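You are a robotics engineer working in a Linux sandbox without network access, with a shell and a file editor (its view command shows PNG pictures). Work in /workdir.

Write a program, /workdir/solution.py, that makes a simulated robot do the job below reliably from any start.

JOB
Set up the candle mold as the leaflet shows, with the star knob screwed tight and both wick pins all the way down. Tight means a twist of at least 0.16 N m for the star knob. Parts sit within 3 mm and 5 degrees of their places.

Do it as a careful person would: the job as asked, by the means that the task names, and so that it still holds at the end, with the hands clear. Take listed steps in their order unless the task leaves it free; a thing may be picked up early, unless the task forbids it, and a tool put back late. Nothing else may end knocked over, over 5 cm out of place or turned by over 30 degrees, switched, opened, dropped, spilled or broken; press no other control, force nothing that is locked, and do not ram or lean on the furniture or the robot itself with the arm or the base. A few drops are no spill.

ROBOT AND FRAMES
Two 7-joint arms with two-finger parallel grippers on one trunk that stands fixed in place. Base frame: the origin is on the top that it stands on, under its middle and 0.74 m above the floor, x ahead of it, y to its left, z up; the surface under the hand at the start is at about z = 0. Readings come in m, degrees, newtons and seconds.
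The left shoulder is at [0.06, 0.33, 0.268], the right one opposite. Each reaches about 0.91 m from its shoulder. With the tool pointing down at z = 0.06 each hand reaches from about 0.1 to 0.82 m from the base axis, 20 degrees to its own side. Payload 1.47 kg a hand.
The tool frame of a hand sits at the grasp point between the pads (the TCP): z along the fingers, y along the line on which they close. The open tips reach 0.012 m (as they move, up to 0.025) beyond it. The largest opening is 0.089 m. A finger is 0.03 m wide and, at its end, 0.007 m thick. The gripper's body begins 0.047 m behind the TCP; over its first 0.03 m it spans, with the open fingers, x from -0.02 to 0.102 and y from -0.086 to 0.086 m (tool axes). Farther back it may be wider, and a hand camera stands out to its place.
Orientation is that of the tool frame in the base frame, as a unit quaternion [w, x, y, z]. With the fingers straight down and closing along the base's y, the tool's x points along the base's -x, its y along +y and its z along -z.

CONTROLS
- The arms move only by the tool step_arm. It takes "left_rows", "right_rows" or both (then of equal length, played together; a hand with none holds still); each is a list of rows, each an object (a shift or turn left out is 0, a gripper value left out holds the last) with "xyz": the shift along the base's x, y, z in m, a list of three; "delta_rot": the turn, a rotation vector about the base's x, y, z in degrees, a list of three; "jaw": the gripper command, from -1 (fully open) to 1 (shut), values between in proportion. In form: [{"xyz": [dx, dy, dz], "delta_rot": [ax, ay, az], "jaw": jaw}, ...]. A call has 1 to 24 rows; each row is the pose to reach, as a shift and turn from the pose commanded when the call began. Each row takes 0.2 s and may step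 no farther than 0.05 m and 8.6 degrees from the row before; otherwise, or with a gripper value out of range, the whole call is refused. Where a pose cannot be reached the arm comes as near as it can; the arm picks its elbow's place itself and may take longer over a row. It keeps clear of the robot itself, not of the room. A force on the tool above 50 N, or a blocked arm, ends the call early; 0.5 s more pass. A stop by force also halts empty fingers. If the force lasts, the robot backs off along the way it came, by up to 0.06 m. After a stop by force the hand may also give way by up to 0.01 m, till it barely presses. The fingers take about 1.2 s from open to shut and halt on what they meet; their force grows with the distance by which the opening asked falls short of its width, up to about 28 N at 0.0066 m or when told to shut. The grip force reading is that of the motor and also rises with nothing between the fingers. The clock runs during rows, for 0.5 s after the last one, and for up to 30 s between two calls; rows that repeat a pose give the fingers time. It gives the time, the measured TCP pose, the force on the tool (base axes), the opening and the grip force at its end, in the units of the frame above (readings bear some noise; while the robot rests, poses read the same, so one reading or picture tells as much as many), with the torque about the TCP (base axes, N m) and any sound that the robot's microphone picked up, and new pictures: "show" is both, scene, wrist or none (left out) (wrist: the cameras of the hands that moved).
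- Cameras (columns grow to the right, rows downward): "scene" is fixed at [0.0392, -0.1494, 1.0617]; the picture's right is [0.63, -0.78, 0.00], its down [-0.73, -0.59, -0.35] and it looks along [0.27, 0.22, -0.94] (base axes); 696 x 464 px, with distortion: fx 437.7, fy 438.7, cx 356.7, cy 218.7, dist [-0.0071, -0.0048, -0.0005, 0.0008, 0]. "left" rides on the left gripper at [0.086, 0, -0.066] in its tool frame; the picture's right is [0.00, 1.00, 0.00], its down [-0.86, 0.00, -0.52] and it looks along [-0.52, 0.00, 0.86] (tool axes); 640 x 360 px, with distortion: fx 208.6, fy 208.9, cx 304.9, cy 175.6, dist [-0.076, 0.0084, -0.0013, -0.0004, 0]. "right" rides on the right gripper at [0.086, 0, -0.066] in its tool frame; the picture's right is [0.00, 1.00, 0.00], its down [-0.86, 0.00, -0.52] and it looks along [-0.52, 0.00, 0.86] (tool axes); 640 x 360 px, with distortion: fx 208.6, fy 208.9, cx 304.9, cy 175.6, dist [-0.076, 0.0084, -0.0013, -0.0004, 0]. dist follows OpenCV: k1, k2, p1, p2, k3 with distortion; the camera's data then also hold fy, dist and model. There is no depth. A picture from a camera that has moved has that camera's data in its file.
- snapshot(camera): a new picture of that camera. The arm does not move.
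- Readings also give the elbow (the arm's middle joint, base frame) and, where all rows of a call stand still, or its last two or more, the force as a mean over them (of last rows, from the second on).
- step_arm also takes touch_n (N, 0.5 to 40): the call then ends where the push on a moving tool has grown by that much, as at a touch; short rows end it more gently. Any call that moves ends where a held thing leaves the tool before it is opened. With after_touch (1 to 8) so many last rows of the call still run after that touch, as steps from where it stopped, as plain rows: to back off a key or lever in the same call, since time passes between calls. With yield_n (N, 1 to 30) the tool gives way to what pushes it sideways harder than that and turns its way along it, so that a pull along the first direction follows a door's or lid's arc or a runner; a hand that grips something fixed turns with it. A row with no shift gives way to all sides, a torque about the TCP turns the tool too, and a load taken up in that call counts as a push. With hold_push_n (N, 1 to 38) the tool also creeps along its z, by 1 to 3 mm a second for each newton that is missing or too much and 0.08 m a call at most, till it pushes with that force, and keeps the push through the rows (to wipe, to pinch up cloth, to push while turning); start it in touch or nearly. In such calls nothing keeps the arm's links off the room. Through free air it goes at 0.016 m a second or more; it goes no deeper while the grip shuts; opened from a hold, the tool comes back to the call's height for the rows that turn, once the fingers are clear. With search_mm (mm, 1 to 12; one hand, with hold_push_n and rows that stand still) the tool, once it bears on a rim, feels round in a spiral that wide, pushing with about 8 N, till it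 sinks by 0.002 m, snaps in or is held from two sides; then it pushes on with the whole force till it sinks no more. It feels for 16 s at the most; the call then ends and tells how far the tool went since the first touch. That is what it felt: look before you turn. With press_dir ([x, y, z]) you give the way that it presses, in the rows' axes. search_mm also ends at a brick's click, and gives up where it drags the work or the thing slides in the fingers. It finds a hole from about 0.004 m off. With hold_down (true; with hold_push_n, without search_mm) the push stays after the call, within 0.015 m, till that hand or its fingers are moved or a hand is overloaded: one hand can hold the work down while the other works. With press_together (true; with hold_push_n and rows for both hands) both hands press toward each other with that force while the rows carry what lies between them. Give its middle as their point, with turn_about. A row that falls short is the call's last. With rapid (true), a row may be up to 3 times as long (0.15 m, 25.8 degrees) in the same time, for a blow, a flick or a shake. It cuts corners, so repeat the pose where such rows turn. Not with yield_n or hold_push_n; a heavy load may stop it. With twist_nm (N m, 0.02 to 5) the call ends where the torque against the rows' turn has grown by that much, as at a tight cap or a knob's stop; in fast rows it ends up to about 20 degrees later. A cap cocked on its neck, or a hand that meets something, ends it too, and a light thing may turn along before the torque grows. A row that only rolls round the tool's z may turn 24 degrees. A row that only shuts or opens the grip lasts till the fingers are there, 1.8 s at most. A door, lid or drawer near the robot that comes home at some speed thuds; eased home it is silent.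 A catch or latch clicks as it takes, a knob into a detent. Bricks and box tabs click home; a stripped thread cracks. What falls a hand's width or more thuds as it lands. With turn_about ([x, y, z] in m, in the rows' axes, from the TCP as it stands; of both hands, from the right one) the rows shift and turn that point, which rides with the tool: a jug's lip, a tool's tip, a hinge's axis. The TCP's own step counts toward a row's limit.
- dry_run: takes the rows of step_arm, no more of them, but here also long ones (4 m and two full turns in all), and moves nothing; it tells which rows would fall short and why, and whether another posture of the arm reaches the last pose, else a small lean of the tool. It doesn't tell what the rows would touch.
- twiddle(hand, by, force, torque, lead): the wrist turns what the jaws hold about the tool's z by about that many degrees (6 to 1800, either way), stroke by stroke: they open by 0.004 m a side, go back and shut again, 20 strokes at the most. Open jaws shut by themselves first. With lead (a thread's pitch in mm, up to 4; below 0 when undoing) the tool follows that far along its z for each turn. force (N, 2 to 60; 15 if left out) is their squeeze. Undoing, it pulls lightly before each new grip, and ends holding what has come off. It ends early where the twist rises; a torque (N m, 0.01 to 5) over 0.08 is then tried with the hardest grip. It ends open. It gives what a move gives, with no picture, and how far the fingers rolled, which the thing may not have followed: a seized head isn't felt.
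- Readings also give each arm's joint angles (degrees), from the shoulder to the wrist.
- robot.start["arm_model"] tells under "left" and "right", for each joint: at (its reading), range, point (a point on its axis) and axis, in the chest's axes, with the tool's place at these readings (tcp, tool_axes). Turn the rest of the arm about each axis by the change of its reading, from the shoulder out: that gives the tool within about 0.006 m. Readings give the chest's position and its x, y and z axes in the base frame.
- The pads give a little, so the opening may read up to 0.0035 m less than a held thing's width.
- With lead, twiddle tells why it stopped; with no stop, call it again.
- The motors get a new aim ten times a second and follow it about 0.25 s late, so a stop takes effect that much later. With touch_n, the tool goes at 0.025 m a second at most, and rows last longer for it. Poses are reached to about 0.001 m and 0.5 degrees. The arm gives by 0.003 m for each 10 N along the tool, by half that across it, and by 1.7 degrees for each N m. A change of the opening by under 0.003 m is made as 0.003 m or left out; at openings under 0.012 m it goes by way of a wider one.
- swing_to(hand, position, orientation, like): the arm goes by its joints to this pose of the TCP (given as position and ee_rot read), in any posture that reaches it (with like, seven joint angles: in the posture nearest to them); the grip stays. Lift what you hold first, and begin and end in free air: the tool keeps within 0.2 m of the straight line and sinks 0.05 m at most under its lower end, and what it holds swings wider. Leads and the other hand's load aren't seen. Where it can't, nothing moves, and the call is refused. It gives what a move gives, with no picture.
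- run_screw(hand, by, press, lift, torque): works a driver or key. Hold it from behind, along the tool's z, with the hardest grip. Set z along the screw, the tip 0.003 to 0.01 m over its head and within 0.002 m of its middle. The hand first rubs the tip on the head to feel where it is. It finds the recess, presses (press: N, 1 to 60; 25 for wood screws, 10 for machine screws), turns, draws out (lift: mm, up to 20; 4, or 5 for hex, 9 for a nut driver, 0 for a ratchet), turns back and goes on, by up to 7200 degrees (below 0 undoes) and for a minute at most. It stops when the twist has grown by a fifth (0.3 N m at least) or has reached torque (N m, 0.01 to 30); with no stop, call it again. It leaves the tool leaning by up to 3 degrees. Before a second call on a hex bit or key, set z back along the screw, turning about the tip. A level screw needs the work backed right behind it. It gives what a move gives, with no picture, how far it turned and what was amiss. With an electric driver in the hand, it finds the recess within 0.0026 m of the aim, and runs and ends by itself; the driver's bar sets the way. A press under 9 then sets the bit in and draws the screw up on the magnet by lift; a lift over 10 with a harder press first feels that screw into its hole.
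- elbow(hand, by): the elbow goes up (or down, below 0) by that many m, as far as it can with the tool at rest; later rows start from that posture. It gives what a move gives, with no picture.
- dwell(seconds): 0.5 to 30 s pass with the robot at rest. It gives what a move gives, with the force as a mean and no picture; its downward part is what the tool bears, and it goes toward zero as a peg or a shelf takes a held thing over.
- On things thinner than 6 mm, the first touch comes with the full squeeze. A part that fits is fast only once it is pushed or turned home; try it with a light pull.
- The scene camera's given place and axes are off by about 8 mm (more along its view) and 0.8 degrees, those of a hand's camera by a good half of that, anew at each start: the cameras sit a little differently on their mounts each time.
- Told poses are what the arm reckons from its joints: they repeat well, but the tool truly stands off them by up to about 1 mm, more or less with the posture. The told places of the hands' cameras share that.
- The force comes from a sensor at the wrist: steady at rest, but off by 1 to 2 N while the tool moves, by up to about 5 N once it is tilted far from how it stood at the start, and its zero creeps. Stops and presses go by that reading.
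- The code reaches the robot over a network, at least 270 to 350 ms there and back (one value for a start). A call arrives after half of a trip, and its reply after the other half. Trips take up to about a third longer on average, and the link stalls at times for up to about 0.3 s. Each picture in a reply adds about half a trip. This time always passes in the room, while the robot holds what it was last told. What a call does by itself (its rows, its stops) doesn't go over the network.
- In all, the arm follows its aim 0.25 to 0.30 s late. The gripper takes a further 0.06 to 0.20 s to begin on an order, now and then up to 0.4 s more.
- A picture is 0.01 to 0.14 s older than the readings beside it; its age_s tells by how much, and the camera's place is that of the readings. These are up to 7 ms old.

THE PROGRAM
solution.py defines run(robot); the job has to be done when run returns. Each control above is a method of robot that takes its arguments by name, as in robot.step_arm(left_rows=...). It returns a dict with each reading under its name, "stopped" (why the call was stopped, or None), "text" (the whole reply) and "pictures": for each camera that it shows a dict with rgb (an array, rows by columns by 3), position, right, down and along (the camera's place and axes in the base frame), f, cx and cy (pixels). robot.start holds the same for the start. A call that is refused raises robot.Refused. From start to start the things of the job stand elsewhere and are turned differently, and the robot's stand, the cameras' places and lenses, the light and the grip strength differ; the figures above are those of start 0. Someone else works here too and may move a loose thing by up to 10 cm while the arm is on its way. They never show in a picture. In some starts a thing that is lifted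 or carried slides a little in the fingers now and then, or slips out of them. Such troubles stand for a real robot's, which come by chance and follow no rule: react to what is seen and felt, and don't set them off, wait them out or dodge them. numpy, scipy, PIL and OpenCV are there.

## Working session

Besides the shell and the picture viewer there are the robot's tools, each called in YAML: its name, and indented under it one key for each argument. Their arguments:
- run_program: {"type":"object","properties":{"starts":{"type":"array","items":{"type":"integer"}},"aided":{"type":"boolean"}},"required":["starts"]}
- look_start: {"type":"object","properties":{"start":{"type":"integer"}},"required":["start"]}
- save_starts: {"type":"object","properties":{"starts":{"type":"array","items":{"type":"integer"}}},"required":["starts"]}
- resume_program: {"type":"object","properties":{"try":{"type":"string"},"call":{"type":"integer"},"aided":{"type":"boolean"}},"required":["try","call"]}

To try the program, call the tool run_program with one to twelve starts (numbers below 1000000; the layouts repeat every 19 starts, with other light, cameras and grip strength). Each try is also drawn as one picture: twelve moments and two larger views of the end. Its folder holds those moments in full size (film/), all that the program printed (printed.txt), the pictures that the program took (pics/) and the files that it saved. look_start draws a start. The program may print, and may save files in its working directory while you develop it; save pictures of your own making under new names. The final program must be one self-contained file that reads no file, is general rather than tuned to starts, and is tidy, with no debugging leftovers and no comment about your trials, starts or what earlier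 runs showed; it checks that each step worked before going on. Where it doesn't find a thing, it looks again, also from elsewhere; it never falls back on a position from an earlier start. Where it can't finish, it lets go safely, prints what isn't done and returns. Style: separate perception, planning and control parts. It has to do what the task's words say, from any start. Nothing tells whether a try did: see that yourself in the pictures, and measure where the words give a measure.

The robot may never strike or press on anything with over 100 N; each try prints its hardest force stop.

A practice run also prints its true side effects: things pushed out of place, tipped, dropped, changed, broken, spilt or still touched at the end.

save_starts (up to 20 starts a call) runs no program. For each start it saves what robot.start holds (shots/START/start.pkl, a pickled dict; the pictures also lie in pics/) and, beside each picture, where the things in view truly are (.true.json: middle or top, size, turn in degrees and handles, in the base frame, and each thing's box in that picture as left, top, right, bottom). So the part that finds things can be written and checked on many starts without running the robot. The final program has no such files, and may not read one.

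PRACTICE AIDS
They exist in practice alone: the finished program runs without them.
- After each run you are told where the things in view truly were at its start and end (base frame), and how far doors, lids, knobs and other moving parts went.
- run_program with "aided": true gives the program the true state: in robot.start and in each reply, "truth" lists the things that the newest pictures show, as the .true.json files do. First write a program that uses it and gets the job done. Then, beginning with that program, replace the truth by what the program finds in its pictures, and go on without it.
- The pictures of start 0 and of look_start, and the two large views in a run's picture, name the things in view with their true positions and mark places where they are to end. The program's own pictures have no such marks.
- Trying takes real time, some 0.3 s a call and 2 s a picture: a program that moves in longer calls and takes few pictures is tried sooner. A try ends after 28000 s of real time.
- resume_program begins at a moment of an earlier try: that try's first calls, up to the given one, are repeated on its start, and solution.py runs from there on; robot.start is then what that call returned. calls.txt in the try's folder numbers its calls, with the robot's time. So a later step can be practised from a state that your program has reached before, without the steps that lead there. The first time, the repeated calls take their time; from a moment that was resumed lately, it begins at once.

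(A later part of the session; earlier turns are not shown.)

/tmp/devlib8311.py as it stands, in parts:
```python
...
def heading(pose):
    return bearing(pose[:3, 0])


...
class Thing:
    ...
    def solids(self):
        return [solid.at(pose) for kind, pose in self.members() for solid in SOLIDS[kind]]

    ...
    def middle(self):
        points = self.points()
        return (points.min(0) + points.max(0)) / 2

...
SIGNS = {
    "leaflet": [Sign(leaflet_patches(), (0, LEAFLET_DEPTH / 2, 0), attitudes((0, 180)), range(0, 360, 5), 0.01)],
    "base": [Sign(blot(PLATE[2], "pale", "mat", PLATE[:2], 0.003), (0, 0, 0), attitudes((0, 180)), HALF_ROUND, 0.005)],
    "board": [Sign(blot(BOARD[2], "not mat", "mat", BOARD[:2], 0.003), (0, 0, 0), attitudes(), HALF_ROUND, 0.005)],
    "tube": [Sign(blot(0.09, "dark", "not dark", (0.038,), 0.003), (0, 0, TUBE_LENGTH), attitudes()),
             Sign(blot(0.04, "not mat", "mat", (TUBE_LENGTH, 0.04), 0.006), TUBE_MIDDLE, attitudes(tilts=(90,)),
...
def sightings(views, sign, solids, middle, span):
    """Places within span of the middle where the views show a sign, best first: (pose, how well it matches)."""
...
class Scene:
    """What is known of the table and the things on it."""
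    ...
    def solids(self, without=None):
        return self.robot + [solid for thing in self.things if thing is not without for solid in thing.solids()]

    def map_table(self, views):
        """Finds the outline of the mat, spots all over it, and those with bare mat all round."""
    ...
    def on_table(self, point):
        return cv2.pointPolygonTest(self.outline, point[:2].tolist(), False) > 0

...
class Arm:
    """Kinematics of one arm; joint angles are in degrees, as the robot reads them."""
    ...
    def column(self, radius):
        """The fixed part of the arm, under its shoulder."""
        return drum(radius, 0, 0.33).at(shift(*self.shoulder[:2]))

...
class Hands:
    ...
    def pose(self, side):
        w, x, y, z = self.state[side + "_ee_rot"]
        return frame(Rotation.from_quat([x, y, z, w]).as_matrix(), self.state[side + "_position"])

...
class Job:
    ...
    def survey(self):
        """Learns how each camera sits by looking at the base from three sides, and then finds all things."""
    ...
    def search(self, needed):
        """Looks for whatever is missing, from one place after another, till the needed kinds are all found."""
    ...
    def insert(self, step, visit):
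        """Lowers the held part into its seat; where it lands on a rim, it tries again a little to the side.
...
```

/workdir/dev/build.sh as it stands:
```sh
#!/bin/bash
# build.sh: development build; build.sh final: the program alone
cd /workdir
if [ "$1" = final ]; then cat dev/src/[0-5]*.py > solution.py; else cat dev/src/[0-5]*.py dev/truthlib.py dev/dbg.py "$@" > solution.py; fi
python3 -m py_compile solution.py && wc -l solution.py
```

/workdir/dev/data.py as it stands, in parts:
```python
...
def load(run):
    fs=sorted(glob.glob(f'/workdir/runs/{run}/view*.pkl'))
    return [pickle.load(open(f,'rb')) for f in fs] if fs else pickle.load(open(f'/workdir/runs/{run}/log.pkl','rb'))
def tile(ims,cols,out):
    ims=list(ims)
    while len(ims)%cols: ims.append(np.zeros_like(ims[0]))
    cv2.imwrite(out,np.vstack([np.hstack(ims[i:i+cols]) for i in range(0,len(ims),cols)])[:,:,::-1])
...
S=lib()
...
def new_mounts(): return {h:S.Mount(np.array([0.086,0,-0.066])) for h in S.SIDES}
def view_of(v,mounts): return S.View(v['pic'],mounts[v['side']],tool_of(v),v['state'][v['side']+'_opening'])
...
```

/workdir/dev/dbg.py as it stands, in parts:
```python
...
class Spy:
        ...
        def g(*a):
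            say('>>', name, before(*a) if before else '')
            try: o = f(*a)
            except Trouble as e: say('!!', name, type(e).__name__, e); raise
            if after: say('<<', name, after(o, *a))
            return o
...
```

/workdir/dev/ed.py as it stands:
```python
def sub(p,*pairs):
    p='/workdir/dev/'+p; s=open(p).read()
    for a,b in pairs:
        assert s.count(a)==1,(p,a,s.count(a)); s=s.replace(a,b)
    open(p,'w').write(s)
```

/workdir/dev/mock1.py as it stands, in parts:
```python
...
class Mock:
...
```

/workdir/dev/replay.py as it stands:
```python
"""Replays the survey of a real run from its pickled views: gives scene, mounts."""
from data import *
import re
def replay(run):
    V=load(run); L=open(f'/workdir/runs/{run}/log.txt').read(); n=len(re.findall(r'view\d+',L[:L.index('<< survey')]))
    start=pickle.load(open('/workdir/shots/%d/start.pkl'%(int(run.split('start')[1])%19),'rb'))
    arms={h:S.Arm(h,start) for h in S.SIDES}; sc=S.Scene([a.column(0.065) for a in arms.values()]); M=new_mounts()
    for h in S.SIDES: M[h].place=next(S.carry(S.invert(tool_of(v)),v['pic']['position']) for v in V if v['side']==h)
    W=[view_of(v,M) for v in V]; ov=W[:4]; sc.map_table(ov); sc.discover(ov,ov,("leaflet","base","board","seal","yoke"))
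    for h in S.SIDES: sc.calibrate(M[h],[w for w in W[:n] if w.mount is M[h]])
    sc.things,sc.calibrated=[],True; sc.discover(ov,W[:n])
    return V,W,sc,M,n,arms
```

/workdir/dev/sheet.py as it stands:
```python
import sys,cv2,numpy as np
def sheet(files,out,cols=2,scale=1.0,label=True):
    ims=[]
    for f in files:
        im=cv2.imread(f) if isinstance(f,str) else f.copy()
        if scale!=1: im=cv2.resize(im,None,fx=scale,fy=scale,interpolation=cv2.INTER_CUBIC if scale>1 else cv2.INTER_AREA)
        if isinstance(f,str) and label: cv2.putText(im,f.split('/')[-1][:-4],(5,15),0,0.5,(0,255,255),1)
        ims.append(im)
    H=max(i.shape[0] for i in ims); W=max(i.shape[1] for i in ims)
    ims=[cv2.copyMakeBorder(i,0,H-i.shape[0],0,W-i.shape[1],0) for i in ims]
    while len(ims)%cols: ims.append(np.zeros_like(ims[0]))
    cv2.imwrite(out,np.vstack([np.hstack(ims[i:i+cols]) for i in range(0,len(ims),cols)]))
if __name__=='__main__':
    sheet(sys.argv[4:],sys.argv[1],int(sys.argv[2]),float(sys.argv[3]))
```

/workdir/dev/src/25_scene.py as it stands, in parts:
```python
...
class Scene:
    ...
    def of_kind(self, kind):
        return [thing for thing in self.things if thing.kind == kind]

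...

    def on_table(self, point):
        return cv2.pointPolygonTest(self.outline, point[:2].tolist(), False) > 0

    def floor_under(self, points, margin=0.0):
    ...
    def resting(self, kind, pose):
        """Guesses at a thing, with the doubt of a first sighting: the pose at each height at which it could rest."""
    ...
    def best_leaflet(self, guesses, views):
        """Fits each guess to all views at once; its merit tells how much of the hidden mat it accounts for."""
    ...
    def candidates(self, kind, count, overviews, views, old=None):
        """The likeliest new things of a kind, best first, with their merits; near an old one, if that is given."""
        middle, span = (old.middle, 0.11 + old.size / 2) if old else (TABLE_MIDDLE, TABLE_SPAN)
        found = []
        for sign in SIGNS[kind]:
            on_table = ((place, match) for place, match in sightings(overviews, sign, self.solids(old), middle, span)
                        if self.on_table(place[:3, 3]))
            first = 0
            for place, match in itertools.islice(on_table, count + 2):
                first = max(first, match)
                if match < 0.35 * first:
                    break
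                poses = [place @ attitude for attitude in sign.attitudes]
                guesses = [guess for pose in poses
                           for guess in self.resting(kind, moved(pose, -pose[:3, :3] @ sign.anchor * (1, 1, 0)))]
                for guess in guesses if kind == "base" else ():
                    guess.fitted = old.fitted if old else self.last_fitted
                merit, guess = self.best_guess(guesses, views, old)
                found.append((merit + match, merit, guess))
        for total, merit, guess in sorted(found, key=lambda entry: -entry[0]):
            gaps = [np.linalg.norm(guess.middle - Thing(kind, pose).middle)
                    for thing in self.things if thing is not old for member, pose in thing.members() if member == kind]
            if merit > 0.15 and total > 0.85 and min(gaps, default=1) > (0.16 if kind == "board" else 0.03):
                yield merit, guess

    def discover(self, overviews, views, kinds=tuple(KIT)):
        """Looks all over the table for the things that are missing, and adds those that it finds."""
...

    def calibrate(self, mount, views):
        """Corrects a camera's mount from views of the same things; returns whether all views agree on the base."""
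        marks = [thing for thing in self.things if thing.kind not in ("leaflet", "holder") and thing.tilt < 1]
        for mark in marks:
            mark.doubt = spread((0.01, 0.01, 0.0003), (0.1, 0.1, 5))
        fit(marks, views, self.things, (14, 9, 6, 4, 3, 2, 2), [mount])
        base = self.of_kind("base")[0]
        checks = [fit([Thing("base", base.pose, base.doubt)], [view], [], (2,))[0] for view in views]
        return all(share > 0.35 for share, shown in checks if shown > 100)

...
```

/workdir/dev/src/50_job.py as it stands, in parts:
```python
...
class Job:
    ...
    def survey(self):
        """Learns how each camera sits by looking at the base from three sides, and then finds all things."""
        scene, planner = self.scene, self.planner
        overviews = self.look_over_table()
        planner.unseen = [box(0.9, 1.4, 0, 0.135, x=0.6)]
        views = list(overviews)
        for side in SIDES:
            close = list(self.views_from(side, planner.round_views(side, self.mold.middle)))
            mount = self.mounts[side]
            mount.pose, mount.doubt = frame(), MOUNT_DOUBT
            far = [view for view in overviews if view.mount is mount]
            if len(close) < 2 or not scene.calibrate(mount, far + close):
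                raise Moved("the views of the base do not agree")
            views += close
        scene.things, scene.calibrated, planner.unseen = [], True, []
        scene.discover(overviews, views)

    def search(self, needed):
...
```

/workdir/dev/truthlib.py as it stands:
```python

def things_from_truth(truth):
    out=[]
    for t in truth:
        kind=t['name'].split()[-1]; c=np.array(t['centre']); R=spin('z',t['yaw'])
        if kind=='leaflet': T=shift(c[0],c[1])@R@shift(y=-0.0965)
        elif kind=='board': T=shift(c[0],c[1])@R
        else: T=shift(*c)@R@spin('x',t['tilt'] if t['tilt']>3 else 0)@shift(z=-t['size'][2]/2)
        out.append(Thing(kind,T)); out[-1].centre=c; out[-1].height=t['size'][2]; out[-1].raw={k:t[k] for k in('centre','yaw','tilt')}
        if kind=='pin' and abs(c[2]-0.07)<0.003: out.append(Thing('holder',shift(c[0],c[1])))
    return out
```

```bash
cd /workdir/dev && export OMP_NUM_THREADS=1; cat > /tmp/t.py <<'E'
import sys; sys.path.insert(0,'/workdir/dev')
from mock1 import *
from data import tile
m=Mock(6); J=S.Job(m); sc=J.scene
bl=sc.best_leaflet; V=[]
def spy(g,v):
    p=g[0].pose.copy(); o=bl(g,v); print('  leaflet',len(v),p[:2,3].round(3),round(S.heading(p)),'->',round(o[0],2),o[1].pose[:3,3].round(3),round(S.heading(o[1].pose))); V[:]=v; return o
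sc.best_leaflet=spy
sg=S.sightings
def sg2(views,sign,*a):
    for o in sg(views,sign,*a):
        if sign is S.SIGNS['leaflet'][0]: print('  sight',o[0][:2,3].round(2),round(o[1],2),sc.on_table(o[0][:3,3]))
        yield o
S.sightings=sg2
J.survey()
tile([v.rgb for v in V[:4]],2,'/tmp/a.png')
J.search(('base','seal'))
for t in J.scene.things: print(t.kind,t.middle.round(3),round(t.tilt),round(S.heading(t.pose)), t.pose[:3,3].round(3))
E
python3 /tmp/t.py; cat s12.py
```

```text
  sight [0.61 0.35] 0.76 True
  leaflet 4 [0.705 0.333] 80 -> 0.4 [ 0.704  0.348 -0.   ] 84
  sight [ 0.82 -0.47] 0.73 False
  sight [ 0.91 -0.38] 0.72 False
  sight [0.82 0.47] 0.71 False
  sight [ 0.24 -0.58] 0.68 False
  sight [ 0.57 -0.48] 0.68 False
  sight [0.24 0.58] 0.68 False
  sight [0.34 0.58] 0.68 False
  sight [ 0.61 -0.58] 0.68 False
  sight [0.94 0.36] 0.68 False
  sight [ 0.33 -0.58] 0.67 False
  sight [ 0.49 -0.57] 0.67 False
  sight [0.71 0.36] 0.66 False
  sight [0.23 0.48] 0.65 False
  sight [ 0.48 -0.47] 0.65 False
  sight [0.91 0.47] 0.64 False
  sight [0.43 0.58] 0.64 False
  sight [ 0.91 -0.49] 0.64 False
  sight [ 0.66 -0.48] 0.63 False
  sight [ 0.22 -0.47] 0.63 False
  sight [0.61 0.44] 0.63 False
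  sight [ 0.75 -0.42] 0.63 False
  sight [ 0.39 -0.47] 0.62 False
  sight [ 0.04 -0.47] 0.62 False
  sight [0.03 0.46] 0.62 False
  sight [0.84 0.37] 0.62 False
  sight [0.14 0.49] 0.61 False
  sight [0.34 0.47] 0.61 False
  sight [ 0.13 -0.46] 0.59 False
  sight [ 1.   -0.39] 0.58 False
  sight [ 0.15 -0.58] 0.58 False
  sight [0.15 0.6 ] 0.57 False
  sight [ 0.82 -0.37] 0.57 False
  sight [0.03 0.36] 0.57 False
  sight [0.73 0.47] 0.57 False
  sight [ 0.08 -0.39] 0.56 False
  sight [ 0.7 -0.6] 0.56 False
  sight [0.68 0.28] 0.56 True
  leaflet 4 [0.625 0.359] -145 -> 0.13 [0.618 0.365 0.   ] -141
  sight [ 0.01 -0.34] 0.56 False
  sight [0.1  0.41] 0.56 False
  sight [0.43 0.47] 0.55 False
  sight [ 0.74 -0.51] 0.55 False
  sight [0.99 0.43] 0.54 False
  sight [0.5  0.53] 0.54 False
  sight [0.   0.28] 0.52 False
  sight [ 1.   -0.49] 0.52 False
  sight [0.51 0.43] 0.52 False
  sight [ 0.3 -0.5] 0.52 False
  sight [0.07 0.54] 0.5 False
  sight [1.   0.29] 0.49 False
  sight [0.63 0.53] 0.48 False
  sight [0.52 0.34] 0.48 True
  leaflet 4 [0.607 0.381] 115 -> 0.1 [0.446 0.326 0.   ] -74
  sight [0.61 0.36] 0.86 False
  sight [ 0.81 -0.47] 0.75 False
  sight [0.82 0.46] 0.73 False
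  sight [ 0.91 -0.38] 0.73 False
  sight [ 0.55 -0.48] 0.72 False
  sight [0.94 0.35] 0.71 False
  sight [ 0.42 -0.58] 0.69 False
  sight [0.28 0.57] 0.69 False
  sight [0.37 0.57] 0.69 False
  sight [ 0.52 -0.58] 0.69 False
  sight [ 0.61 -0.58] 0.69 False
  sight [ 0.33 -0.58] 0.69 False
  sight [ 0.24 -0.58] 0.69 False
  sight [ 0.46 -0.48] 0.68 False
  sight [0.23 0.47] 0.67 False
  sight [0.61 0.45] 0.66 False
  sight [ 0.64 -0.48] 0.66 False
  sight [ 0.22 -0.48] 0.66 False
  sight [ 0.9  -0.49] 0.66 False
  sight [0.91 0.46] 0.66 False
  sight [ 0.37 -0.48] 0.66 False
  sight [0.71 0.35] 0.65 False
  sight [ 0.04 -0.48] 0.65 False
  sight [0.04 0.47] 0.65 False
  sight [0.38 0.47] 0.63 False
  sight [ 0.74 -0.41] 0.63 False
  sight [0.19 0.59] 0.62 False
  sight [ 0.13 -0.47] 0.62 False
  sight [0.51 0.45] 0.61 False
  sight [0.13 0.46] 0.61 False
  sight [0.46 0.57] 0.6 False
  sight [ 1.   -0.39] 0.59 False
  sight [0.85 0.36] 0.59 False
  sight [0.08 0.39] 0.58 False
  sight [ 0.15 -0.6 ] 0.58 False
  sight [ 0.82 -0.38] 0.58 False
  sight [ 0.73 -0.5 ] 0.58 False
  sight [ 0.7  -0.59] 0.57 False
  sight [0.01 0.34] 0.57 False
  sight [ 0.08 -0.39] 0.57 False
  sight [ 0.01 -0.34] 0.56 False
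  sight [0.99 0.42] 0.55 False
  sight [0.68 0.5 ] 0.54 False
  sight [0.74 0.43] 0.54 False
  sight [ 0.99 -0.49] 0.53 False
  sight [0.53 0.33] 0.53 True
  leaflet 10 [0.621 0.363] 110 -> 0.09 [0.627 0.373 0.   ] 105
  sight [0.66 0.28] 0.53 True
  leaflet 10 [0.598 0.354] -140 -> -0.04 [0.602 0.365 0.   ] -138
  sight [0.11 0.55] 0.52 False
  sight [0.54 0.53] 0.51 False
  sight [1.   0.28] 0.49 False
  sight [ 0.94 -0.3 ] 0.49 True
  leaflet 10 [ 0.973 -0.391] 20 -> -0.44 [ 0.901 -0.221  0.   ] -158
  sight [0.48 0.16] 0.73 True
  leaflet 1 [0.542 0.086] 40 -> -0.13 [0.542 0.086 0.   ] 40
  sight [ 0.85 -0.09] 0.72 True
  leaflet 1 [ 0.817 -0.181] -20 -> 0.4 [ 0.826 -0.169 -0.   ] -15
  sight [0.36 0.06] 0.71 True
  leaflet 1 [ 0.428 -0.008] 45 -> -0.0 [ 0.293  0.138 -0.   ] -133
base [ 0.517 -0.05   0.068] 0 -5 [ 0.517 -0.05   0.   ]
board [ 0.725 -0.04   0.004] 0 0 [ 0.725 -0.04  -0.   ]
board [ 0.275 -0.04   0.004] 0 0 [ 0.275 -0.04  -0.   ]
tube [0.792 0.02  0.052] 0 -3 [0.792 0.02  0.009]
tube [ 0.23  -0.035  0.052] 0 -1 [ 0.23  -0.035  0.009]
seal [ 0.718 -0.111  0.019] 1 -179 [ 0.718 -0.111  0.01 ]
seal [ 0.317 -0.095  0.018] 0 0 [ 0.317 -0.095  0.009]
pin [ 0.69  -0.036  0.07 ] 0 0 [ 0.69  -0.036  0.011]
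holder [ 0.69  -0.036  0.024] 0 0 [ 0.69  -0.036  0.   ]
pin [ 0.319 -0.027  0.07 ] 0 0 [ 0.319 -0.027  0.011]
holder [ 0.319 -0.027  0.024] 0 0 [ 0.319 -0.027  0.   ]
yoke [0.276 0.032 0.018] 0 0 [0.276 0.032 0.009]
knob [0.725 0.026 0.02 ] 0 9 [0.725 0.026 0.009]
leaflet [ 0.851 -0.076  0.132] 0 -15 [ 0.826 -0.169 -0.   ]
from replay import *
import time,p7
for run in sys.argv[1:] or sorted(r.split('/')[-1] for r in glob.glob('/workdir/runs/01[27]*')):
    if run=='017_start44': continue
    t0=time.time(); V,W,sc,M,n,arms=replay(run); tr=p7.truth_of(V[:n]); T=[t for t in S.things_from_truth(tr) if t.kind=='leaflet'][0]
    print(run,'L%.1f'%(sc.of_kind('leaflet')[0].gap_to(T.pose)*1000),p7.report(sc,tr,[k for k in S.KIT if k!='leaflet']),'%.0fs'%(time.time()-t0),flush=True)
```

```bash
cd /workdir/dev && export OMP_NUM_THREADS=1; cat replay.py; cat > /tmp/t.py <<'E'
import sys; sys.path.insert(0,'/workdir/dev')
from data import *
import itertools
for run in ['017_start44','017_start39','017_start40','012_start24','012_start35','017_start49']:
    V=load(run); M=new_mounts(); W=[view_of(v,M) for v in V[:4]]
    st=pickle.load(open('/workdir/shots/0/start.pkl','rb')); arms=[S.Arm(h,st) for h in S.SIDES]
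    sc=S.Scene([a.column(0.065) for a in arms]); sc.map_table(W)
    T=[t for v in V for t in v['truth'] if 'leaflet' in t['name']][0]
    out=[]
    for p,mt in S.sightings(W,S.SIGNS['leaflet'][0],sc.solids(),S.TABLE_MIDDLE,S.TABLE_SPAN):
        d=cv2.pointPolygonTest(sc.outline,p[:2,3].tolist(),True)
        if d>-0.06: out.append((p[:2,3].round(2).tolist(),round(mt,2),round(d,3)))
    print(run,T['centre'],out[:7])
E
python3 /tmp/t.py
```

```text
"""Replays the survey of a real run from its pickled views: gives scene, mounts."""
from data import *
import re
def replay(run):
    V=load(run); L=open(f'/workdir/runs/{run}/log.txt').read(); n=len(re.findall(r'view\d+',L[:L.index('<< survey')]))
    start=pickle.load(open('/workdir/shots/%d/start.pkl'%(int(run.split('start')[1])%19),'rb'))
    arms={h:S.Arm(h,start) for h in S.SIDES}; sc=S.Scene([a.column(0.065) for a in arms.values()]); M=new_mounts()
    for h in S.SIDES: M[h].place=next(S.carry(S.invert(tool_of(v)),v['pic']['position']) for v in V if v['side']==h)
    W=[view_of(v,M) for v in V]; ov=W[:4]; sc.map_table(ov); sc.discover(ov,ov,("leaflet","base","board","seal","yoke"))
    for h in S.SIDES: sc.calibrate(M[h],[w for w in W[:n] if w.mount is M[h]])
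    sc.things,sc.calibrated=[],True; sc.discover(ov,W[:n])
    return V,W,sc,M,n,arms
017_start44 [0.606, 0.357, 0.133] [([0.61, 0.35], 0.78, 0.019), ([0.91, -0.41], 0.71, -0.059), ([0.71, 0.38], 0.69, -0.021), ([0.83, 0.4], 0.61, -0.053), ([0.79, -0.41], 0.59, -0.029), ([0.68, 0.3], 0.58, 0.061), ([0.01, 0.34], 0.56, -0.034)]
017_start39 [0.596, -0.202, 0.133] [([0.59, -0.2], 0.8, 0.163), ([0.68, -0.22], 0.76, 0.136), ([0.91, 0.41], 0.71, -0.054), ([0.82, -0.31], 0.69, 0.035), ([0.69, -0.32], 0.64, 0.035), ([0.77, -0.24], 0.61, 0.109), ([0.89, -0.37], 0.6, -0.031)]
017_start40 [0.544, 0.224, 0.133] [([0.78, 0.29], 0.72, 0.053), ([0.91, -0.41], 0.71, -0.059), ([0.54, 0.23], 0.71, 0.132), ([0.63, 0.22], 0.67, 0.134), ([0.84, 0.36], 0.63, -0.022), ([0.66, 0.31], 0.63, 0.042), ([0.4, 0.37], 0.62, 0.003)]
012_start24 [0.581, -0.221, 0.133] [([0.58, -0.22], 0.82, 0.138), ([0.67, -0.24], 0.76, 0.112), ([0.91, 0.41], 0.71, -0.059), ([0.8, -0.32], 0.69, 0.024), ([0.75, 0.43], 0.65, -0.043), ([0.69, -0.34], 0.63, 0.011), ([0.86, -0.39], 0.61, -0.05)]
012_start35 [0.606, -0.19, 0.133] [([0.6, -0.19], 0.81, 0.147), ([0.91, 0.41], 0.71, -0.052), ([0.71, -0.21], 0.69, 0.109), ([0.7, -0.3], 0.65, 0.022), ([0.73, 0.44], 0.64, -0.04), ([0.84, -0.3], 0.63, -0.002), ([0.08, -0.39], 0.57, -0.038)]
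017_start49 [0.599, 0.2, 0.133] [([0.6, 0.21], 0.78, 0.155), ([0.69, 0.21], 0.71, 0.147), ([0.84, 0.31], 0.68, 0.034), ([0.76, 0.26], 0.65, 0.091), ([0.69, 0.31], 0.65, 0.047), ([0.83, -0.4], 0.6, -0.029), ([0.76, 0.38], 0.59, -0.029)]
```

```bash
cd /workdir/dev && export OMP_NUM_THREADS=1; python3 - <<'E'
from ed import sub
sub('src/25_scene.py',
('''    def on_table(self, point):
        return cv2.pointPolygonTest(self.outline, point[:2].tolist(), False) > 0
''','''    def on_table(self, point, margin=0.0):
        return cv2.pointPolygonTest(self.outline, point[:2].tolist(), True) > -margin
'''),
('''        found = []
        for sign in SIGNS[kind]:
            on_table = ((place, match) for place, match in sightings(overviews, sign, self.solids(old), middle, span)
                        if self.on_table(place[:3, 3]))
            first = 0
            for place, match in itertools.islice(on_table, count + 2):
''','''        found, (tries, overhang) = [], (8, 0.04) if kind == "leaflet" and not old else (count + 2, 0.0)
        for sign in SIGNS[kind]:
            on_table = ((place, match) for place, match in sightings(overviews, sign, self.solids(old), middle, span)
                        if self.on_table(place[:3, 3], overhang))
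            first = 0
            for place, match in itertools.islice(on_table, tries):
'''),
('''    def calibrate(self, mount, views):''','''    def start_anew(self, overviews, views):
        """With the cameras calibrated, measures the leaflet again and finds all other things afresh."""
        _, leaflet = self.best_leaflet(self.resting("leaflet", self.of_kind("leaflet")[0].pose), views)
        self.things, self.calibrated = [leaflet], True
        self.discover(overviews, views)

    def calibrate(self, mount, views):'''))
sub('src/50_job.py',
('''        scene.things, scene.calibrated, planner.unseen = [], True, []
        scene.discover(overviews, views)
''','''        scene.start_anew(overviews, views)
        planner.unseen = []
'''))
sub('replay.py',("sc.things,sc.calibrated=[],True; sc.discover(ov,W[:n])","sc.start_anew(ov,W[:n])"))
E
grep -n "def discover" -A 10 src/25_scene.py; (timeout 560 python3 mock1.py 6 25 > /tmp/m1.txt 2>&1 &) ; timeout 570 python3 s12.py 2>&1 | cut -c1-200; cat /tmp/m1.txt
```

```text
249:    def discover(self, overviews, views, kinds=tuple(KIT)):
250-        """Looks all over the table for the things that are missing, and adds those that it finds."""
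251-        for kind in kinds:
252-            count = self.missing(kind)
253-            for _, thing in itertools.islice(self.candidates(kind, count, overviews, views), count):
254-                self.things.append(thing)
255-                if kind == "pin" and thing.tilt < 10:
256-                    self.things.append(Thing("holder", shift(*thing.pose[:2, 3])))
257-
258-    def start_anew(self, overviews, views):
259-        """With the cameras calibrated, measures the leaflet again and finds all other things afresh."""
012_start19 L2.1  ba:1.1 bo:0.7 bo:1.7 tu:2.1 tu:1.0/T88vs90 se:1.6 se:1.2 pi:1.4 pi:0.6 yo:2.0 kn:0.8 24s
012_start21 L4.7  ba:0.9 bo:1.5 bo:0.6 tu:2.3 tu:1.2 se:1.4 se:2.2 pi:1.3 pi:1.4 yo:1.7 kn:2.4 25s
012_start22 L3.8  ba:0.9 bo:1.1 bo:0.8 tu:1.7 tu:3.8/T89vs90 se:0.6 se:1.5 pi:0.8 pi:1.8 yo:1.3 kn:1.6 25s
012_start23 L2.8  ba:1.9 bo:0.8 bo:2.5 tu:0.9 tu:2.0/T91vs90 se:0.2 se:2.3 pi:0.8 pi:1.1 yo:1.8 kn:1.5 25s
012_start24 L1.5  ba:1.3 bo:1.1 bo:0.5 tu:0.9 tu:2.1 se:0.4 se:0.2 pi:0.5 pi:1.7 yo:0.4 kn:0.9 17s
012_start26 L1.6  ba:1.6 bo:0.5 bo:1.0 tu:1.4 tu:1.1 se:1.0 se:0.6 pi:0.8 pi:1.8 yo:0.8 kn:0.7 16s
012_start27 L2.8  ba:1.0 bo:0.9 bo:0.3 tu:1.0 tu:1.5/T89vs90 se:0.3 se:0.8/T23vs24 pi:0.4 pi:1.9 yo:0.5 kn:1.9 16s
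012_start29 L3.9  ba:1.1 bo:1.3 bo:0.5 tu:1.5 tu:1.8/T88vs90 se:0.6 se:1.8/T15vs17 pi:1.3 pi:1.7 yo:0.5 kn:3.2 21s
012_start32 L3.3  ba:1.0 bo:0.5 bo:0.6 tu:1.3 tu:0.8 se:1.1 se:0.8 pi:0.9 pi:0.9 yo:0.4 kn:1.6/T52vs54 21s
012_start34 L2.9  ba:1.3 bo:1.0 bo:1.1 tu:0.5 tu:1.6/T90vs90 se:0.2 se:1.2/T16vs17 pi:0.2 pi:1.0 yo:1.0 kn:0.9 17s
012_start35 L1.2  ba:1.4 bo:0.7 bo:0.6 tu:0.9 tu:1.3 se:1.1 se:1.0/T16vs17 pi:0.5 pi:1.6 yo:0.2 kn:1.8 21s
012_start37 L2.8  ba:1.0 bo:0.5 bo:1.8 tu:1.3 tu:1.2 se:1.3 se:0.5 pi:0.5 pi:0.1 yo:0.9 kn:1.2/T90vs90 21s
017_start39 L4.1  ba:1.1 bo:0.8 bo:1.8 tu:1.2 tu:2.3 se:1.5 se:1.3 pi:1.1 pi:2.0 yo:0.6 kn:1.4 16s
017_start40 L5.3  ba:1.7 bo:1.2 bo:1.1 tu:1.9 tu:1.0 se:0.9 se:1.8 pi:1.8 pi:2.2 yo:1.1 kn:2.0 17s
017_start41 L2.6  ba:1.6 bo:0.7 bo:1.8 tu:0.9 tu:2.4/T89vs90 se:0.6 se:1.9 pi:0.3 pi:1.5 yo:0.3 kn:1.9 16s
017_start42 L2.1  ba:1.3 bo:0.4 bo:2.0 tu:1.4 tu:2.8/T91vs90 se:0.1 se:2.0 pi:1.8 pi:2.8 yo:1.4 kn:2.3 20s
017_start43 L4.3  ba:1.2 bo:1.6 bo:1.3 tu:1.2 tu:1.1 se:1.2 se:1.7 pi:0.3 pi:1.4 yo:0.7 kn:2.5 17s
017_start45 L1.9  ba:0.9 bo:0.5 bo:0.2 tu:0.7 tu:1.0 se:0.4 se:0.3 pi:0.2 pi:1.9 yo:0.2 kn:0.9 19s
017_start46 L2.4  ba:0.9 bo:0.6 bo:0.4 tu:0.9 tu:1.0/T89vs90 se:0.4 se:1.0/T23vs24 pi:0.3 pi:1.4 yo:0.4 kn:1.2 19s
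017_start47 L3.3  ba:1.3 bo:0.9 bo:1.5 tu:1.4 tu:1.7 se:1.0 se:1.2 pi:0.5 pi:1.1 yo:1.2 kn:1.4 19s
017_start48 L1.9  ba:1.3 bo:0.9 bo:0.5 tu:0.9 tu:1.6/T89vs90 se:0.4 se:1.3/T16vs17 pi:0.4 pi:1.2 yo:0.6 kn:2.6 18s
017_start49 L3.5  ba:0.9 bo:0.6 bo:0.4 tu:1.0 tu:0.8 se:0.9 se:1.4 pi:1.0 pi:0.6 yo:0.4 kn:0.6 20s
017_start51 L3.0  ba:0.7 bo:0.5 bo:1.8 tu:1.1 tu:1.7 se:0.4 se:1.5 pi:0.8 pi:1.8 yo:0.5 kn:2.7/T50vs54 22s
== 6
The mold is set up.
   se:l0(2) se:r0(3) tu:l0(1) tu:l20(2) yo:l0(2) kn:l10(3)* kn:l0(0) pi:r0(1) pi:l0(1) | se0.3 se0.4 tu0.4 tu0.2 yo0.1 kn0.3 pi0.6 pi0.8 | seated 8 sim 501 pics 63 cpu 56
== 25
The mold is set up.
   se:l0(2) se:r10(2) tu:l0(1) tu:l20(2) yo:l0(2) kn:l10(3)* kn:l0(0) pi:r0(1) pi:l0(1) | se0.3 se0.4 tu0.4 tu0.2 yo0.1 kn0.2 pi0.7 pi0.7 | seated 8 sim 499 pics 63 cpu 52
```

```bash
cd /workdir && dev/build.sh
```

```text
2210 solution.py
```

run_program:
  starts: [52,53,54,55,56,57,58,59,60,61,62,63]

```text
start 52: the program ran to its end; ended at 611 s after 225 calls; force stops 0; side effects: none; picture: runs/021_start52/film.png
truly, at the start (base frame, m): mold base middle [0.251, 0.115, 0.062], turned -73.0 degrees; mold seal middle [0.205, 0.283, 0.018], turned -90.0 degrees; mold tube middle [0.265, 0.37, 0.052], turned -90.0 degrees; wick pin middle [0.273, 0.281, 0.07], turned -90.0 degrees; mold seal middle [0.158, -0.104, 0.016], turned -31.0 degrees; mold tube middle [0.418, -0.203, 0.024], turned -100.0 degrees; wick pin middle [0.271, -0.081, 0.07], turned -90.0 degrees; mold yoke middle [0.332, 0.325, 0.018], turned -90.0 degrees; star knob middle [0.265, -0.193, 0.021], turned -7.0 degrees; candle mold leaflet middle [0.492, 0.151, 0.133], turned -85.0 degrees; star knob board middle [0.26, -0.125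, 0.025], turned -90.0 degrees; yoke board middle [0.26, 0.325, 0.025], turned -90.0 degrees
truly, at the end (base frame, m): mold base middle [0.253, 0.118, 0.062], turned -72.0 degrees; mold seal middle [0.239, 0.161, 0.019], turned 53.0 degrees; mold tube middle [0.266, 0.076, 0.062], turned -152.0 degrees; wick pin middle [0.239, 0.162, 0.08], turned 173.0 degrees; mold seal middle [0.266, 0.076, 0.019], turned -56.0 degrees; mold tube middle [0.239, 0.162, 0.062], turned -145.0 degrees; wick pin middle [0.267, 0.076, 0.08], turned -18.0 degrees; mold yoke middle [0.253, 0.119, 0.108], turned -72.0 degrees; star knob middle [0.253, 0.118, 0.128], turned -105.0 degrees
At the tube: things at the tube are not as they were.
The mold is set up.
se:l10 se:r-30 tu:l-10 tu:l-20 tu:r-30 yo:r0 kn:l0 pi:l0 pi:r0 cpu 174

start 53: the program ran to its end; ended at 642 s after 235 calls; force stops 0; side effects: none; picture: runs/021_start53/film.png
truly, at the start (base frame, m): mold base middle [0.25, 0.124, 0.062], turned -84.0 degrees; mold seal middle [0.205, 0.283, 0.018], turned -90.0 degrees; mold tube middle [0.265, 0.37, 0.052], turned -90.0 degrees; wick pin middle [0.273, 0.281, 0.07], turned -90.0 degrees; mold seal middle [0.156, -0.143, 0.016], turned -137.0 degrees; mold tube middle [0.338, -0.263, 0.024], turned 3.0 degrees; wick pin middle [0.271, -0.081, 0.07], turned -90.0 degrees; mold yoke middle [0.332, 0.325, 0.018], turned -90.0 degrees; star knob middle [0.261, -0.199, 0.021], turned -120.0 degrees; star knob board middle [0.26, -0.125, 0.025], turned -90.0 degrees; candle mold leaflet middle [0.497, 0.131, 0.133], turned -89.0 degrees; yoke board middle [0.26, 0.325, 0.025], turned -90.0 degrees
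truly, at the end (base frame, m): mold base middle [0.25, 0.125, 0.062], turned -84.0 degrees; mold seal middle [0.244, 0.17, 0.019], turned 45.0 degrees; mold tube middle [0.255, 0.081, 0.062], turned -147.0 degrees; wick pin middle [0.254, 0.08, 0.08], turned -52.0 degrees; mold seal middle [0.255, 0.081, 0.019], turned 160.0 degrees; mold tube middle [0.244, 0.17, 0.062], turned -120.0 degrees; wick pin middle [0.244, 0.17, 0.08], turned -28.0 degrees; mold yoke middle [0.249, 0.125, 0.108], turned -84.0 degrees; star knob middle [0.25, 0.125, 0.128], turned 121.0 degrees
At the seal: the left hand did not arrive: stopped in row 9 (left hand): the held thing left the tool; the commanded pose is now the measured one.
The mold is set up.
se:l-20 se:r0 se:r-30 tu:l-10 tu:r-30 yo:r0 kn:l0 pi:r0 pi:r0 cpu 148

start 54: the program ran to its end; ended at 560 s after 219 calls; force stops 0; side effects: none; picture: runs/021_start54/film.png
truly, at the start (base frame, m): mold base middle [0.492, 0.036, 0.062], turned -178.0 degrees; mold seal middle [0.683, 0.095, 0.018], turned 180.0 degrees; mold tube middle [0.77, 0.035, 0.052], turned -180.0 degrees; wick pin middle [0.681, 0.027, 0.07], turned -180.0 degrees; mold seal middle [0.297, 0.144, 0.015], turned 101.0 degrees; mold tube middle [0.263, 0.054, 0.052], turned 125.0 degrees; wick pin middle [0.319, 0.029, 0.07], turned -180.0 degrees; mold yoke middle [0.725, -0.032, 0.018], turned -180.0 degrees; star knob middle [0.203, -0.026, 0.021], turned -68.0 degrees; candle mold leaflet middle [0.606, -0.19, 0.133], turned 176.0 degrees; star knob board middle [0.275, 0.04, 0.025], turned -180.0 degrees; yoke board middle [0.725, 0.04, 0.025], turned 180.0 degrees
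truly, at the end (base frame, m): mold base middle [0.492, 0.036, 0.062], turned -178.0 degrees; mold seal middle [0.447, 0.035, 0.019], turned 62.0 degrees; mold tube middle [0.447, 0.035, 0.062], turned -165.0 degrees; wick pin middle [0.537, 0.037, 0.08], turned -118.0 degrees; mold seal middle [0.537, 0.038, 0.019], turned -116.0 degrees; mold tube middle [0.536, 0.038, 0.062], turned 91.0 degrees; wick pin middle [0.446, 0.034, 0.08], turned -128.0 degrees; mold yoke middle [0.492, 0.036, 0.108], turned -178.0 degrees; star knob middle [0.492, 0.036, 0.128], turned -130.0 degrees
At the seal: things at the seal are not as they were.
At the seal: things at the seal are not as they were.
The mold is set up.
se:r10 se:r0 se:r0 se:l0 tu:l0 tu:l20 yo:r10 kn:l0 pi:l0 pi:l0 cpu 53

start 55: the program ran to its end; ended at 559 s after 233 calls; force stops 0; side effects: none; picture: runs/021_start55/film.png
truly, at the start (base frame, m): mold base middle [0.475, -0.052, 0.062], turned -2.0 degrees; mold seal middle [0.317, -0.095, 0.018], turned 0.0 degrees; mold tube middle [0.23, -0.035, 0.052], turned 0.0 degrees; wick pin middle [0.319, -0.027, 0.07], turned 0.0 degrees; mold seal middle [0.683, -0.095, 0.018], turned 0.0 degrees; mold tube middle [0.874, -0.002, 0.024], turned -85.0 degrees; wick pin middle [0.681, -0.027, 0.07], turned 0.0 degrees; mold yoke middle [0.275, 0.032, 0.018], turned 0.0 degrees; star knob middle [0.75, -0.069, 0.021], turned -73.0 degrees; candle mold leaflet middle [0.551, 0.185, 0.133], turned 4.0 degrees; yoke board middle [0.275, -0.04, 0.025], turned 0.0 degrees
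truly, at the end (base frame, m): mold base middle [0.475, -0.052, 0.062], turned -3.0 degrees; mold seal middle [0.431, -0.051, 0.019], turned 45.0 degrees; mold tube middle [0.519, -0.054, 0.062], turned 25.0 degrees; wick pin middle [0.52, -0.055, 0.08], turned 24.0 degrees; mold seal middle [0.52, -0.054, 0.019], turned 106.0 degrees; mold tube middle [0.431, -0.051, 0.062], turned 73.0 degrees; wick pin middle [0.43, -0.051, 0.08], turned 105.0 degrees; mold yoke middle [0.475, -0.052, 0.108], turned -2.0 degrees; star knob middle [0.475, -0.052, 0.128], turned -137.0 degrees
The mold is set up.
se:r0 se:l0 tu:l0 tu:r-50 yo:r0 kn:r-10* kn:r0 pi:l0 pi:r0 cpu 51

start 56: the program ran to its end; ended at 925 s after 335 calls; force stops 0; side effects: none; picture: runs/021_start56/film.png
truly, at the start (base frame, m): mold base middle [0.256, 0.129, 0.062], turned -80.0 degrees; mold seal middle [0.205, 0.283, 0.018], turned -90.0 degrees; mold tube middle [0.265, 0.37, 0.052], turned -90.0 degrees; wick pin middle [0.273, 0.281, 0.07], turned -90.0 degrees; mold seal middle [0.161, -0.202, 0.018], turned -91.0 degrees; mold tube middle [0.285, -0.209, 0.052], turned 106.0 degrees; wick pin middle [0.267, -0.098, 0.07], turned -92.0 degrees; mold yoke middle [0.332, 0.325, 0.018], turned -90.0 degrees; star knob middle [0.377, -0.106, 0.016], turned 104.0 degrees; candle mold leaflet middle [0.532, 0.073, 0.133], turned -85.0 degrees; star knob board middle [0.255, -0.142, 0.025], turned -92.0 degrees; yoke board middle [0.26, 0.325, 0.025], turned -90.0 degrees
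truly, at the end (base frame, m): mold base middle [0.256, 0.13, 0.062], turned -80.0 degrees; mold seal middle [0.248, 0.174, 0.019], turned 44.0 degrees; mold tube middle [0.248, 0.174, 0.062], turned 174.0 degrees; wick pin middle [0.264, 0.086, 0.08], turned 0.0 degrees; mold seal middle [0.264, 0.086, 0.019], turned 130.0 degrees; mold tube middle [0.264, 0.086, 0.062], turned 93.0 degrees; wick pin middle [0.248, 0.174, 0.08], turned -27.0 degrees; mold yoke middle [0.256, 0.13, 0.108], turned -80.0 degrees; star knob middle [0.256, 0.13, 0.128], turned 144.0 degrees
At the yoke: the yoke slipped out.
At the yoke: things at the yoke are not as they were.
At the yoke: things at the yoke are not as they were.
Not done: the knob is not tight.
se:l-10 se:r-30 tu:l0 tu:l-10 yo:r0 yo:l-30* yo:r-30* yo:r-135* yo:r0 yo:r0 kn:l-75* kn:r60* kn:l0 pi:r0 pi:r0 cpu 227

start 57: the program ran to its end; ended at 611 s after 237 calls; force stops 0; side effects: none; picture: runs/021_start57/film.png
truly, at the start (base frame, m): mold base middle [0.261, 0.128, 0.062], turned -85.0 degrees; mold seal middle [0.205, 0.283, 0.018], turned -90.0 degrees; mold tube middle [0.265, 0.37, 0.052], turned -90.0 degrees; wick pin middle [0.273, 0.281, 0.07], turned -90.0 degrees; mold seal middle [0.201, -0.083, 0.018], turned -90.0 degrees; mold tube middle [0.382, -0.258, 0.025], turned 7.0 degrees; wick pin middle [0.269, -0.081, 0.07], turned -90.0 degrees; mold yoke middle [0.332, 0.325, 0.018], turned -90.0 degrees; star knob middle [0.19, -0.202, 0.021], turned 169.0 degrees; candle mold leaflet middle [0.532, 0.119, 0.133], turned -82.0 degrees; yoke board middle [0.26, 0.325, 0.025], turned -90.0 degrees; star knob board middle [0.257, -0.125, 0.025], turned -90.0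 degrees
truly, at the end (base frame, m): mold base middle [0.259, 0.13, 0.062], turned -87.0 degrees; mold seal middle [0.261, 0.086, 0.019], turned -46.0 degrees; mold tube middle [0.258, 0.176, 0.062], turned -104.0 degrees; wick pin middle [0.257, 0.175, 0.08], turned -57.0 degrees; mold seal middle [0.258, 0.175, 0.019], turned -129.0 degrees; mold tube middle [0.261, 0.086, 0.062], turned 27.0 degrees; wick pin middle [0.261, 0.085, 0.08], turned -167.0 degrees; mold yoke middle [0.259, 0.13, 0.108], turned -88.0 degrees; star knob middle [0.26, 0.13, 0.128], turned -168.0 degrees
At the knob: no free way was found for the right arm.
At the knob: the left arm was stopped on its way: stopped (left hand): the held thing left the tool; the commanded pose is now the measured one.
The mold is set up.
se:l0 se:r-30 tu:r-10 tu:r-30 yo:r0 kn:r0 kn:l10* kn:l0 pi:r0 pi:l0 cpu 82

start 58: the program ran to its end; ended at 573 s after 214 calls; force stops 0; side effects: none; picture: runs/021_start58/film.png
truly, at the start (base frame, m): mold base middle [0.509, 0.045, 0.062], turned -179.0 degrees; mold seal middle [0.683, 0.095, 0.018], turned 180.0 degrees; mold tube middle [0.77, 0.035, 0.052], turned 180.0 degrees; wick pin middle [0.681, 0.027, 0.07], turned 180.0 degrees; mold seal middle [0.31, 0.101, 0.018], turned 179.0 degrees; mold tube middle [0.211, 0.101, 0.052], turned 158.0 degrees; wick pin middle [0.311, 0.033, 0.07], turned 179.0 degrees; mold yoke middle [0.725, -0.032, 0.018], turned 180.0 degrees; star knob middle [0.213, -0.003, 0.021], turned -21.0 degrees; candle mold leaflet middle [0.596, -0.202, 0.133], turned 171.0 degrees; star knob board middle [0.267, 0.047, 0.025], turned 179.0 degrees
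truly, at the end (base frame, m): mold base middle [0.509, 0.045, 0.062], turned -180.0 degrees; mold seal middle [0.464, 0.044, 0.019], turned 65.0 degrees; mold tube middle [0.464, 0.045, 0.062], turned -158.0 degrees; wick pin middle [0.598, 0.046, 0.115], turned 100.0 degrees; mold seal middle [0.554, 0.045, 0.019], turned -133.0 degrees; mold tube middle [0.554, 0.045, 0.062], turned -120.0 degrees; wick pin middle [0.465, 0.044, 0.08], turned 132.0 degrees; mold yoke middle [0.509, 0.044, 0.108], turned -179.0 degrees; star knob middle [0.509, 0.045, 0.128], turned -69.0 degrees
The mold is set up.
se:r0 se:l0 tu:l0 tu:l20 yo:r10 kn:l0 pi:l0 pi:l0 cpu 43

start 59: the program ran to its end; ended at 620 s after 246 calls; force stops 0; side effects: none; picture: runs/021_start59/film.png
truly, at the start (base frame, m): mold base middle [0.493, -0.043, 0.062], turned 7.0 degrees; mold seal middle [0.317, -0.095, 0.018], turned 0.0 degrees; mold tube middle [0.23, -0.035, 0.052], turned 0.0 degrees; wick pin middle [0.319, -0.027, 0.07], turned 0.0 degrees; mold seal middle [0.7, 0.029, 0.018], turned 94.0 degrees; mold tube middle [0.778, -0.114, 0.052], turned -131.0 degrees; wick pin middle [0.681, -0.025, 0.07], turned -5.0 degrees; mold yoke middle [0.275, 0.032, 0.018], turned 0.0 degrees; star knob middle [0.764, 0.008, 0.021], turned 58.0 degrees; candle mold leaflet middle [0.544, 0.224, 0.133], turned -11.0 degrees; yoke board middle [0.275, -0.04, 0.025], turned 0.0 degrees
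truly, at the end (base frame, m): mold base middle [0.493, -0.042, 0.062], turned 7.0 degrees; mold seal middle [0.538, -0.037, 0.019], turned 56.0 degrees; mold tube middle [0.449, -0.048, 0.062], turned -18.0 degrees; wick pin middle [0.449, -0.048, 0.08], turned 54.0 degrees; mold seal middle [0.449, -0.048, 0.019], turned 139.0 degrees; mold tube middle [0.538, -0.037, 0.062], turned -117.0 degrees; wick pin middle [0.538, -0.037, 0.08], turned -117.0 degrees; mold yoke middle [0.494, -0.042, 0.108], turned 7.0 degrees; star knob middle [0.493, -0.042, 0.128], turned 51.0 degrees
At the seal: things at the seal are not as they were.
The mold is set up.
se:l0 se:l10 se:r0 tu:l0 tu:r10 yo:r0 kn:l20* kn:l0 pi:l0 pi:r0 cpu 54

start 60: the program ran to its end; ended at 565 s after 221 calls; force stops 0; side effects: none; picture: runs/021_start60/film.png
truly, at the start (base frame, m): mold base middle [0.48, -0.043, 0.062], turned 2.0 degrees; mold seal middle [0.267, -0.095, 0.018], turned 0.0 degrees; mold tube middle [0.18, -0.035, 0.052], turned 0.0 degrees; wick pin middle [0.269, -0.027, 0.07], turned 0.0 degrees; mold seal middle [0.662, -0.084, 0.018], turned 120.0 degrees; mold tube middle [0.811, -0.157, 0.024], turned -129.0 degrees; wick pin middle [0.64, -0.028, 0.07], turned 0.0 degrees; mold yoke middle [0.225, 0.032, 0.018], turned 0.0 degrees; star knob middle [0.702, 0.044, 0.021], turned -121.0 degrees; candle mold leaflet middle [0.539, 0.223, 0.133], turned -11.0 degrees; star knob board middle [0.684, -0.039, 0.025], turned 0.0 degrees; yoke board middle [0.225, -0.04, 0.025], turned 0.0 degrees
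truly, at the end (base frame, m): mold base middle [0.48, -0.043, 0.062], turned 2.0 degrees; mold seal middle [0.435, -0.045, 0.019], turned 56.0 degrees; mold tube middle [0.525, -0.041, 0.062], turned 8.0 degrees; wick pin middle [0.526, -0.042, 0.08], turned 58.0 degrees; mold seal middle [0.526, -0.042, 0.019], turned -147.0 degrees; mold tube middle [0.435, -0.045, 0.062], turned 54.0 degrees; wick pin middle [0.62, -0.067, 0.013], turned 134.0 degrees; mold yoke middle [0.48, -0.044, 0.108], turned 2.0 degrees; star knob middle [0.48, -0.043, 0.128], turned 163.0 degrees
At the seal: the seal slipped out.
At the pin: the left arm was stopped on its way: stopped (left hand): the held thing left the tool; the commanded pose is now the measured one.
At the pin: no way was found to take the pin.
At the pin: no way was found to take the pin.
At the pin: no way was found to take the pin.
At the pin: no way was found to take the pin.
Not done: a pin is not fitted.
se:r0 se:l0 se:l0 tu:l0 tu:r-45 yo:r0 kn:l0 pi:l0 pi:l0 cpu 80

start 61: the program ran to its end; ended at 577 s after 233 calls; force stops 0; side effects: none; picture: runs/021_start61/film.png
truly, at the start (base frame, m): mold base middle [0.48, -0.054, 0.062], turned -18.0 degrees; mold seal middle [0.317, -0.095, 0.018], turned 0.0 degrees; mold tube middle [0.23, -0.035, 0.052], turned 0.0 degrees; wick pin middle [0.319, -0.027, 0.07], turned 0.0 degrees; mold seal middle [0.712, -0.091, 0.018], turned 142.0 degrees; mold tube middle [0.846, 0.093, 0.025], turned -48.0 degrees; wick pin middle [0.681, -0.029, 0.07], turned 0.0 degrees; mold yoke middle [0.275, 0.032, 0.018], turned 0.0 degrees; star knob middle [0.691, 0.026, 0.021], turned -131.0 degrees; candle mold leaflet middle [0.562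, 0.195, 0.133], turned -5.0 degrees; yoke board middle [0.275, -0.04, 0.025], turned 0.0 degrees
truly, at the end (base frame, m): mold base middle [0.48, -0.055, 0.062], turned -18.0 degrees; mold seal middle [0.437, -0.041, 0.019], turned 30.0 degrees; mold tube middle [0.437, -0.04, 0.062], turned -20.0 degrees; wick pin middle [0.437, -0.041, 0.08], turned 39.0 degrees; mold seal middle [0.523, -0.068, 0.019], turned -135.0 degrees; mold tube middle [0.523, -0.068, 0.062], turned -168.0 degrees; wick pin middle [0.523, -0.068, 0.08], turned 42.0 degrees; mold yoke middle [0.48, -0.054, 0.108], turned -18.0 degrees; star knob middle [0.48, -0.055, 0.128], turned 147.0 degrees
At the seal: the right hand did not arrive: stopped in row 6 (right hand): the held thing left the tool; the commanded pose is now the measured one.
The mold is set up.
se:l0 se:r0 se:r0 tu:l0 tu:r-45 yo:r0 kn:l0 pi:l0 pi:r0 cpu 52

start 62: the program ran to its end; ended at 536 s after 210 calls; force stops 0; side effects: none; picture: runs/021_start62/film.png
truly, at the start (base frame, m): mold base middle [0.52, 0.053, 0.062], turned -177.0 degrees; mold seal middle [0.683, 0.095, 0.018], turned 180.0 degrees; mold tube middle [0.77, 0.035, 0.052], turned 180.0 degrees; wick pin middle [0.681, 0.027, 0.07], turned 180.0 degrees; mold seal middle [0.317, 0.095, 0.018], turned 180.0 degrees; mold tube middle [0.224, 0.114, 0.052], turned 38.0 degrees; wick pin middle [0.319, 0.027, 0.07], turned 180.0 degrees; mold yoke middle [0.725, -0.032, 0.018], turned 180.0 degrees; star knob middle [0.243, -0.039, 0.021], turned -128.0 degrees; candle mold leaflet middle [0.581, -0.221, 0.133], turned 169.0 degrees; star knob board middle [0.275, 0.04, 0.025], turned 180.0 degrees
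truly, at the end (base frame, m): mold base middle [0.52, 0.053, 0.062], turned -177.0 degrees; mold seal middle [0.565, 0.055, 0.019], turned 86.0 degrees; mold tube middle [0.565, 0.056, 0.062], turned -141.0 degrees; wick pin middle [0.475, 0.051, 0.08], turned -122.0 degrees; mold seal middle [0.475, 0.051, 0.019], turned -127.0 degrees; mold tube middle [0.475, 0.051, 0.062], turned 81.0 degrees; wick pin middle [0.565, 0.056, 0.08], turned -95.0 degrees; mold yoke middle [0.52, 0.054, 0.108], turned -177.0 degrees; star knob middle [0.52, 0.053, 0.128], turned 166.0 degrees
The mold is set up.
se:l0 se:l10 tu:l0 tu:l20 yo:r10 kn:l0 pi:l0 pi:l0 cpu 45

start 63: the program ran to its end; ended at 634 s after 260 calls; force stops 0; side effects: none; picture: runs/021_start63/film.png
truly, at the start (base frame, m): mold base middle [0.517, -0.05, 0.062], turned -5.0 degrees; mold seal middle [0.317, -0.095, 0.018], turned 0.0 degrees; mold tube middle [0.23, -0.035, 0.052], turned 0.0 degrees; wick pin middle [0.319, -0.027, 0.07], turned 0.0 degrees; mold seal middle [0.719, -0.111, 0.018], turned -151.0 degrees; mold tube middle [0.792, 0.02, 0.052], turned 162.0 degrees; wick pin middle [0.69, -0.036, 0.07], turned 9.0 degrees; mold yoke middle [0.275, 0.032, 0.018], turned 0.0 degrees; star knob middle [0.725, 0.026, 0.021], turned 9.0 degrees; yoke board middle [0.275, -0.04, 0.025], turned 0.0 degrees; candle mold leaflet middle [0.606, 0.357, 0.133], turned 83.0 degrees
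truly, at the end (base frame, m): mold base middle [0.517, -0.05, 0.062], turned -5.0 degrees; mold seal middle [0.473, -0.047, 0.019], turned 50.0 degrees; mold tube middle [0.472, -0.047, 0.062], turned -20.0 degrees; wick pin middle [0.472, -0.047, 0.08], turned 54.0 degrees; mold seal middle [0.561, -0.054, 0.019], turned -86.0 degrees; mold tube middle [0.562, -0.054, 0.062], turned 156.0 degrees; wick pin middle [0.562, -0.054, 0.08], turned 52.0 degrees; mold yoke middle [0.517, -0.051, 0.108], turned -5.0 degrees; star knob middle [0.517, -0.05, 0.128], turned -125.0 degrees
At the seal: the seal slipped out.
At the tube: things at the tube are not as they were.
At the knob: the left hand did not arrive: it fell short.
The mold is set up.
se:l0 se:l0 se:r10 tu:l0 tu:l0 tu:l20 yo:l0 kn:l10* kn:l0 kn:r0 pi:l0 pi:r0 cpu 54
```

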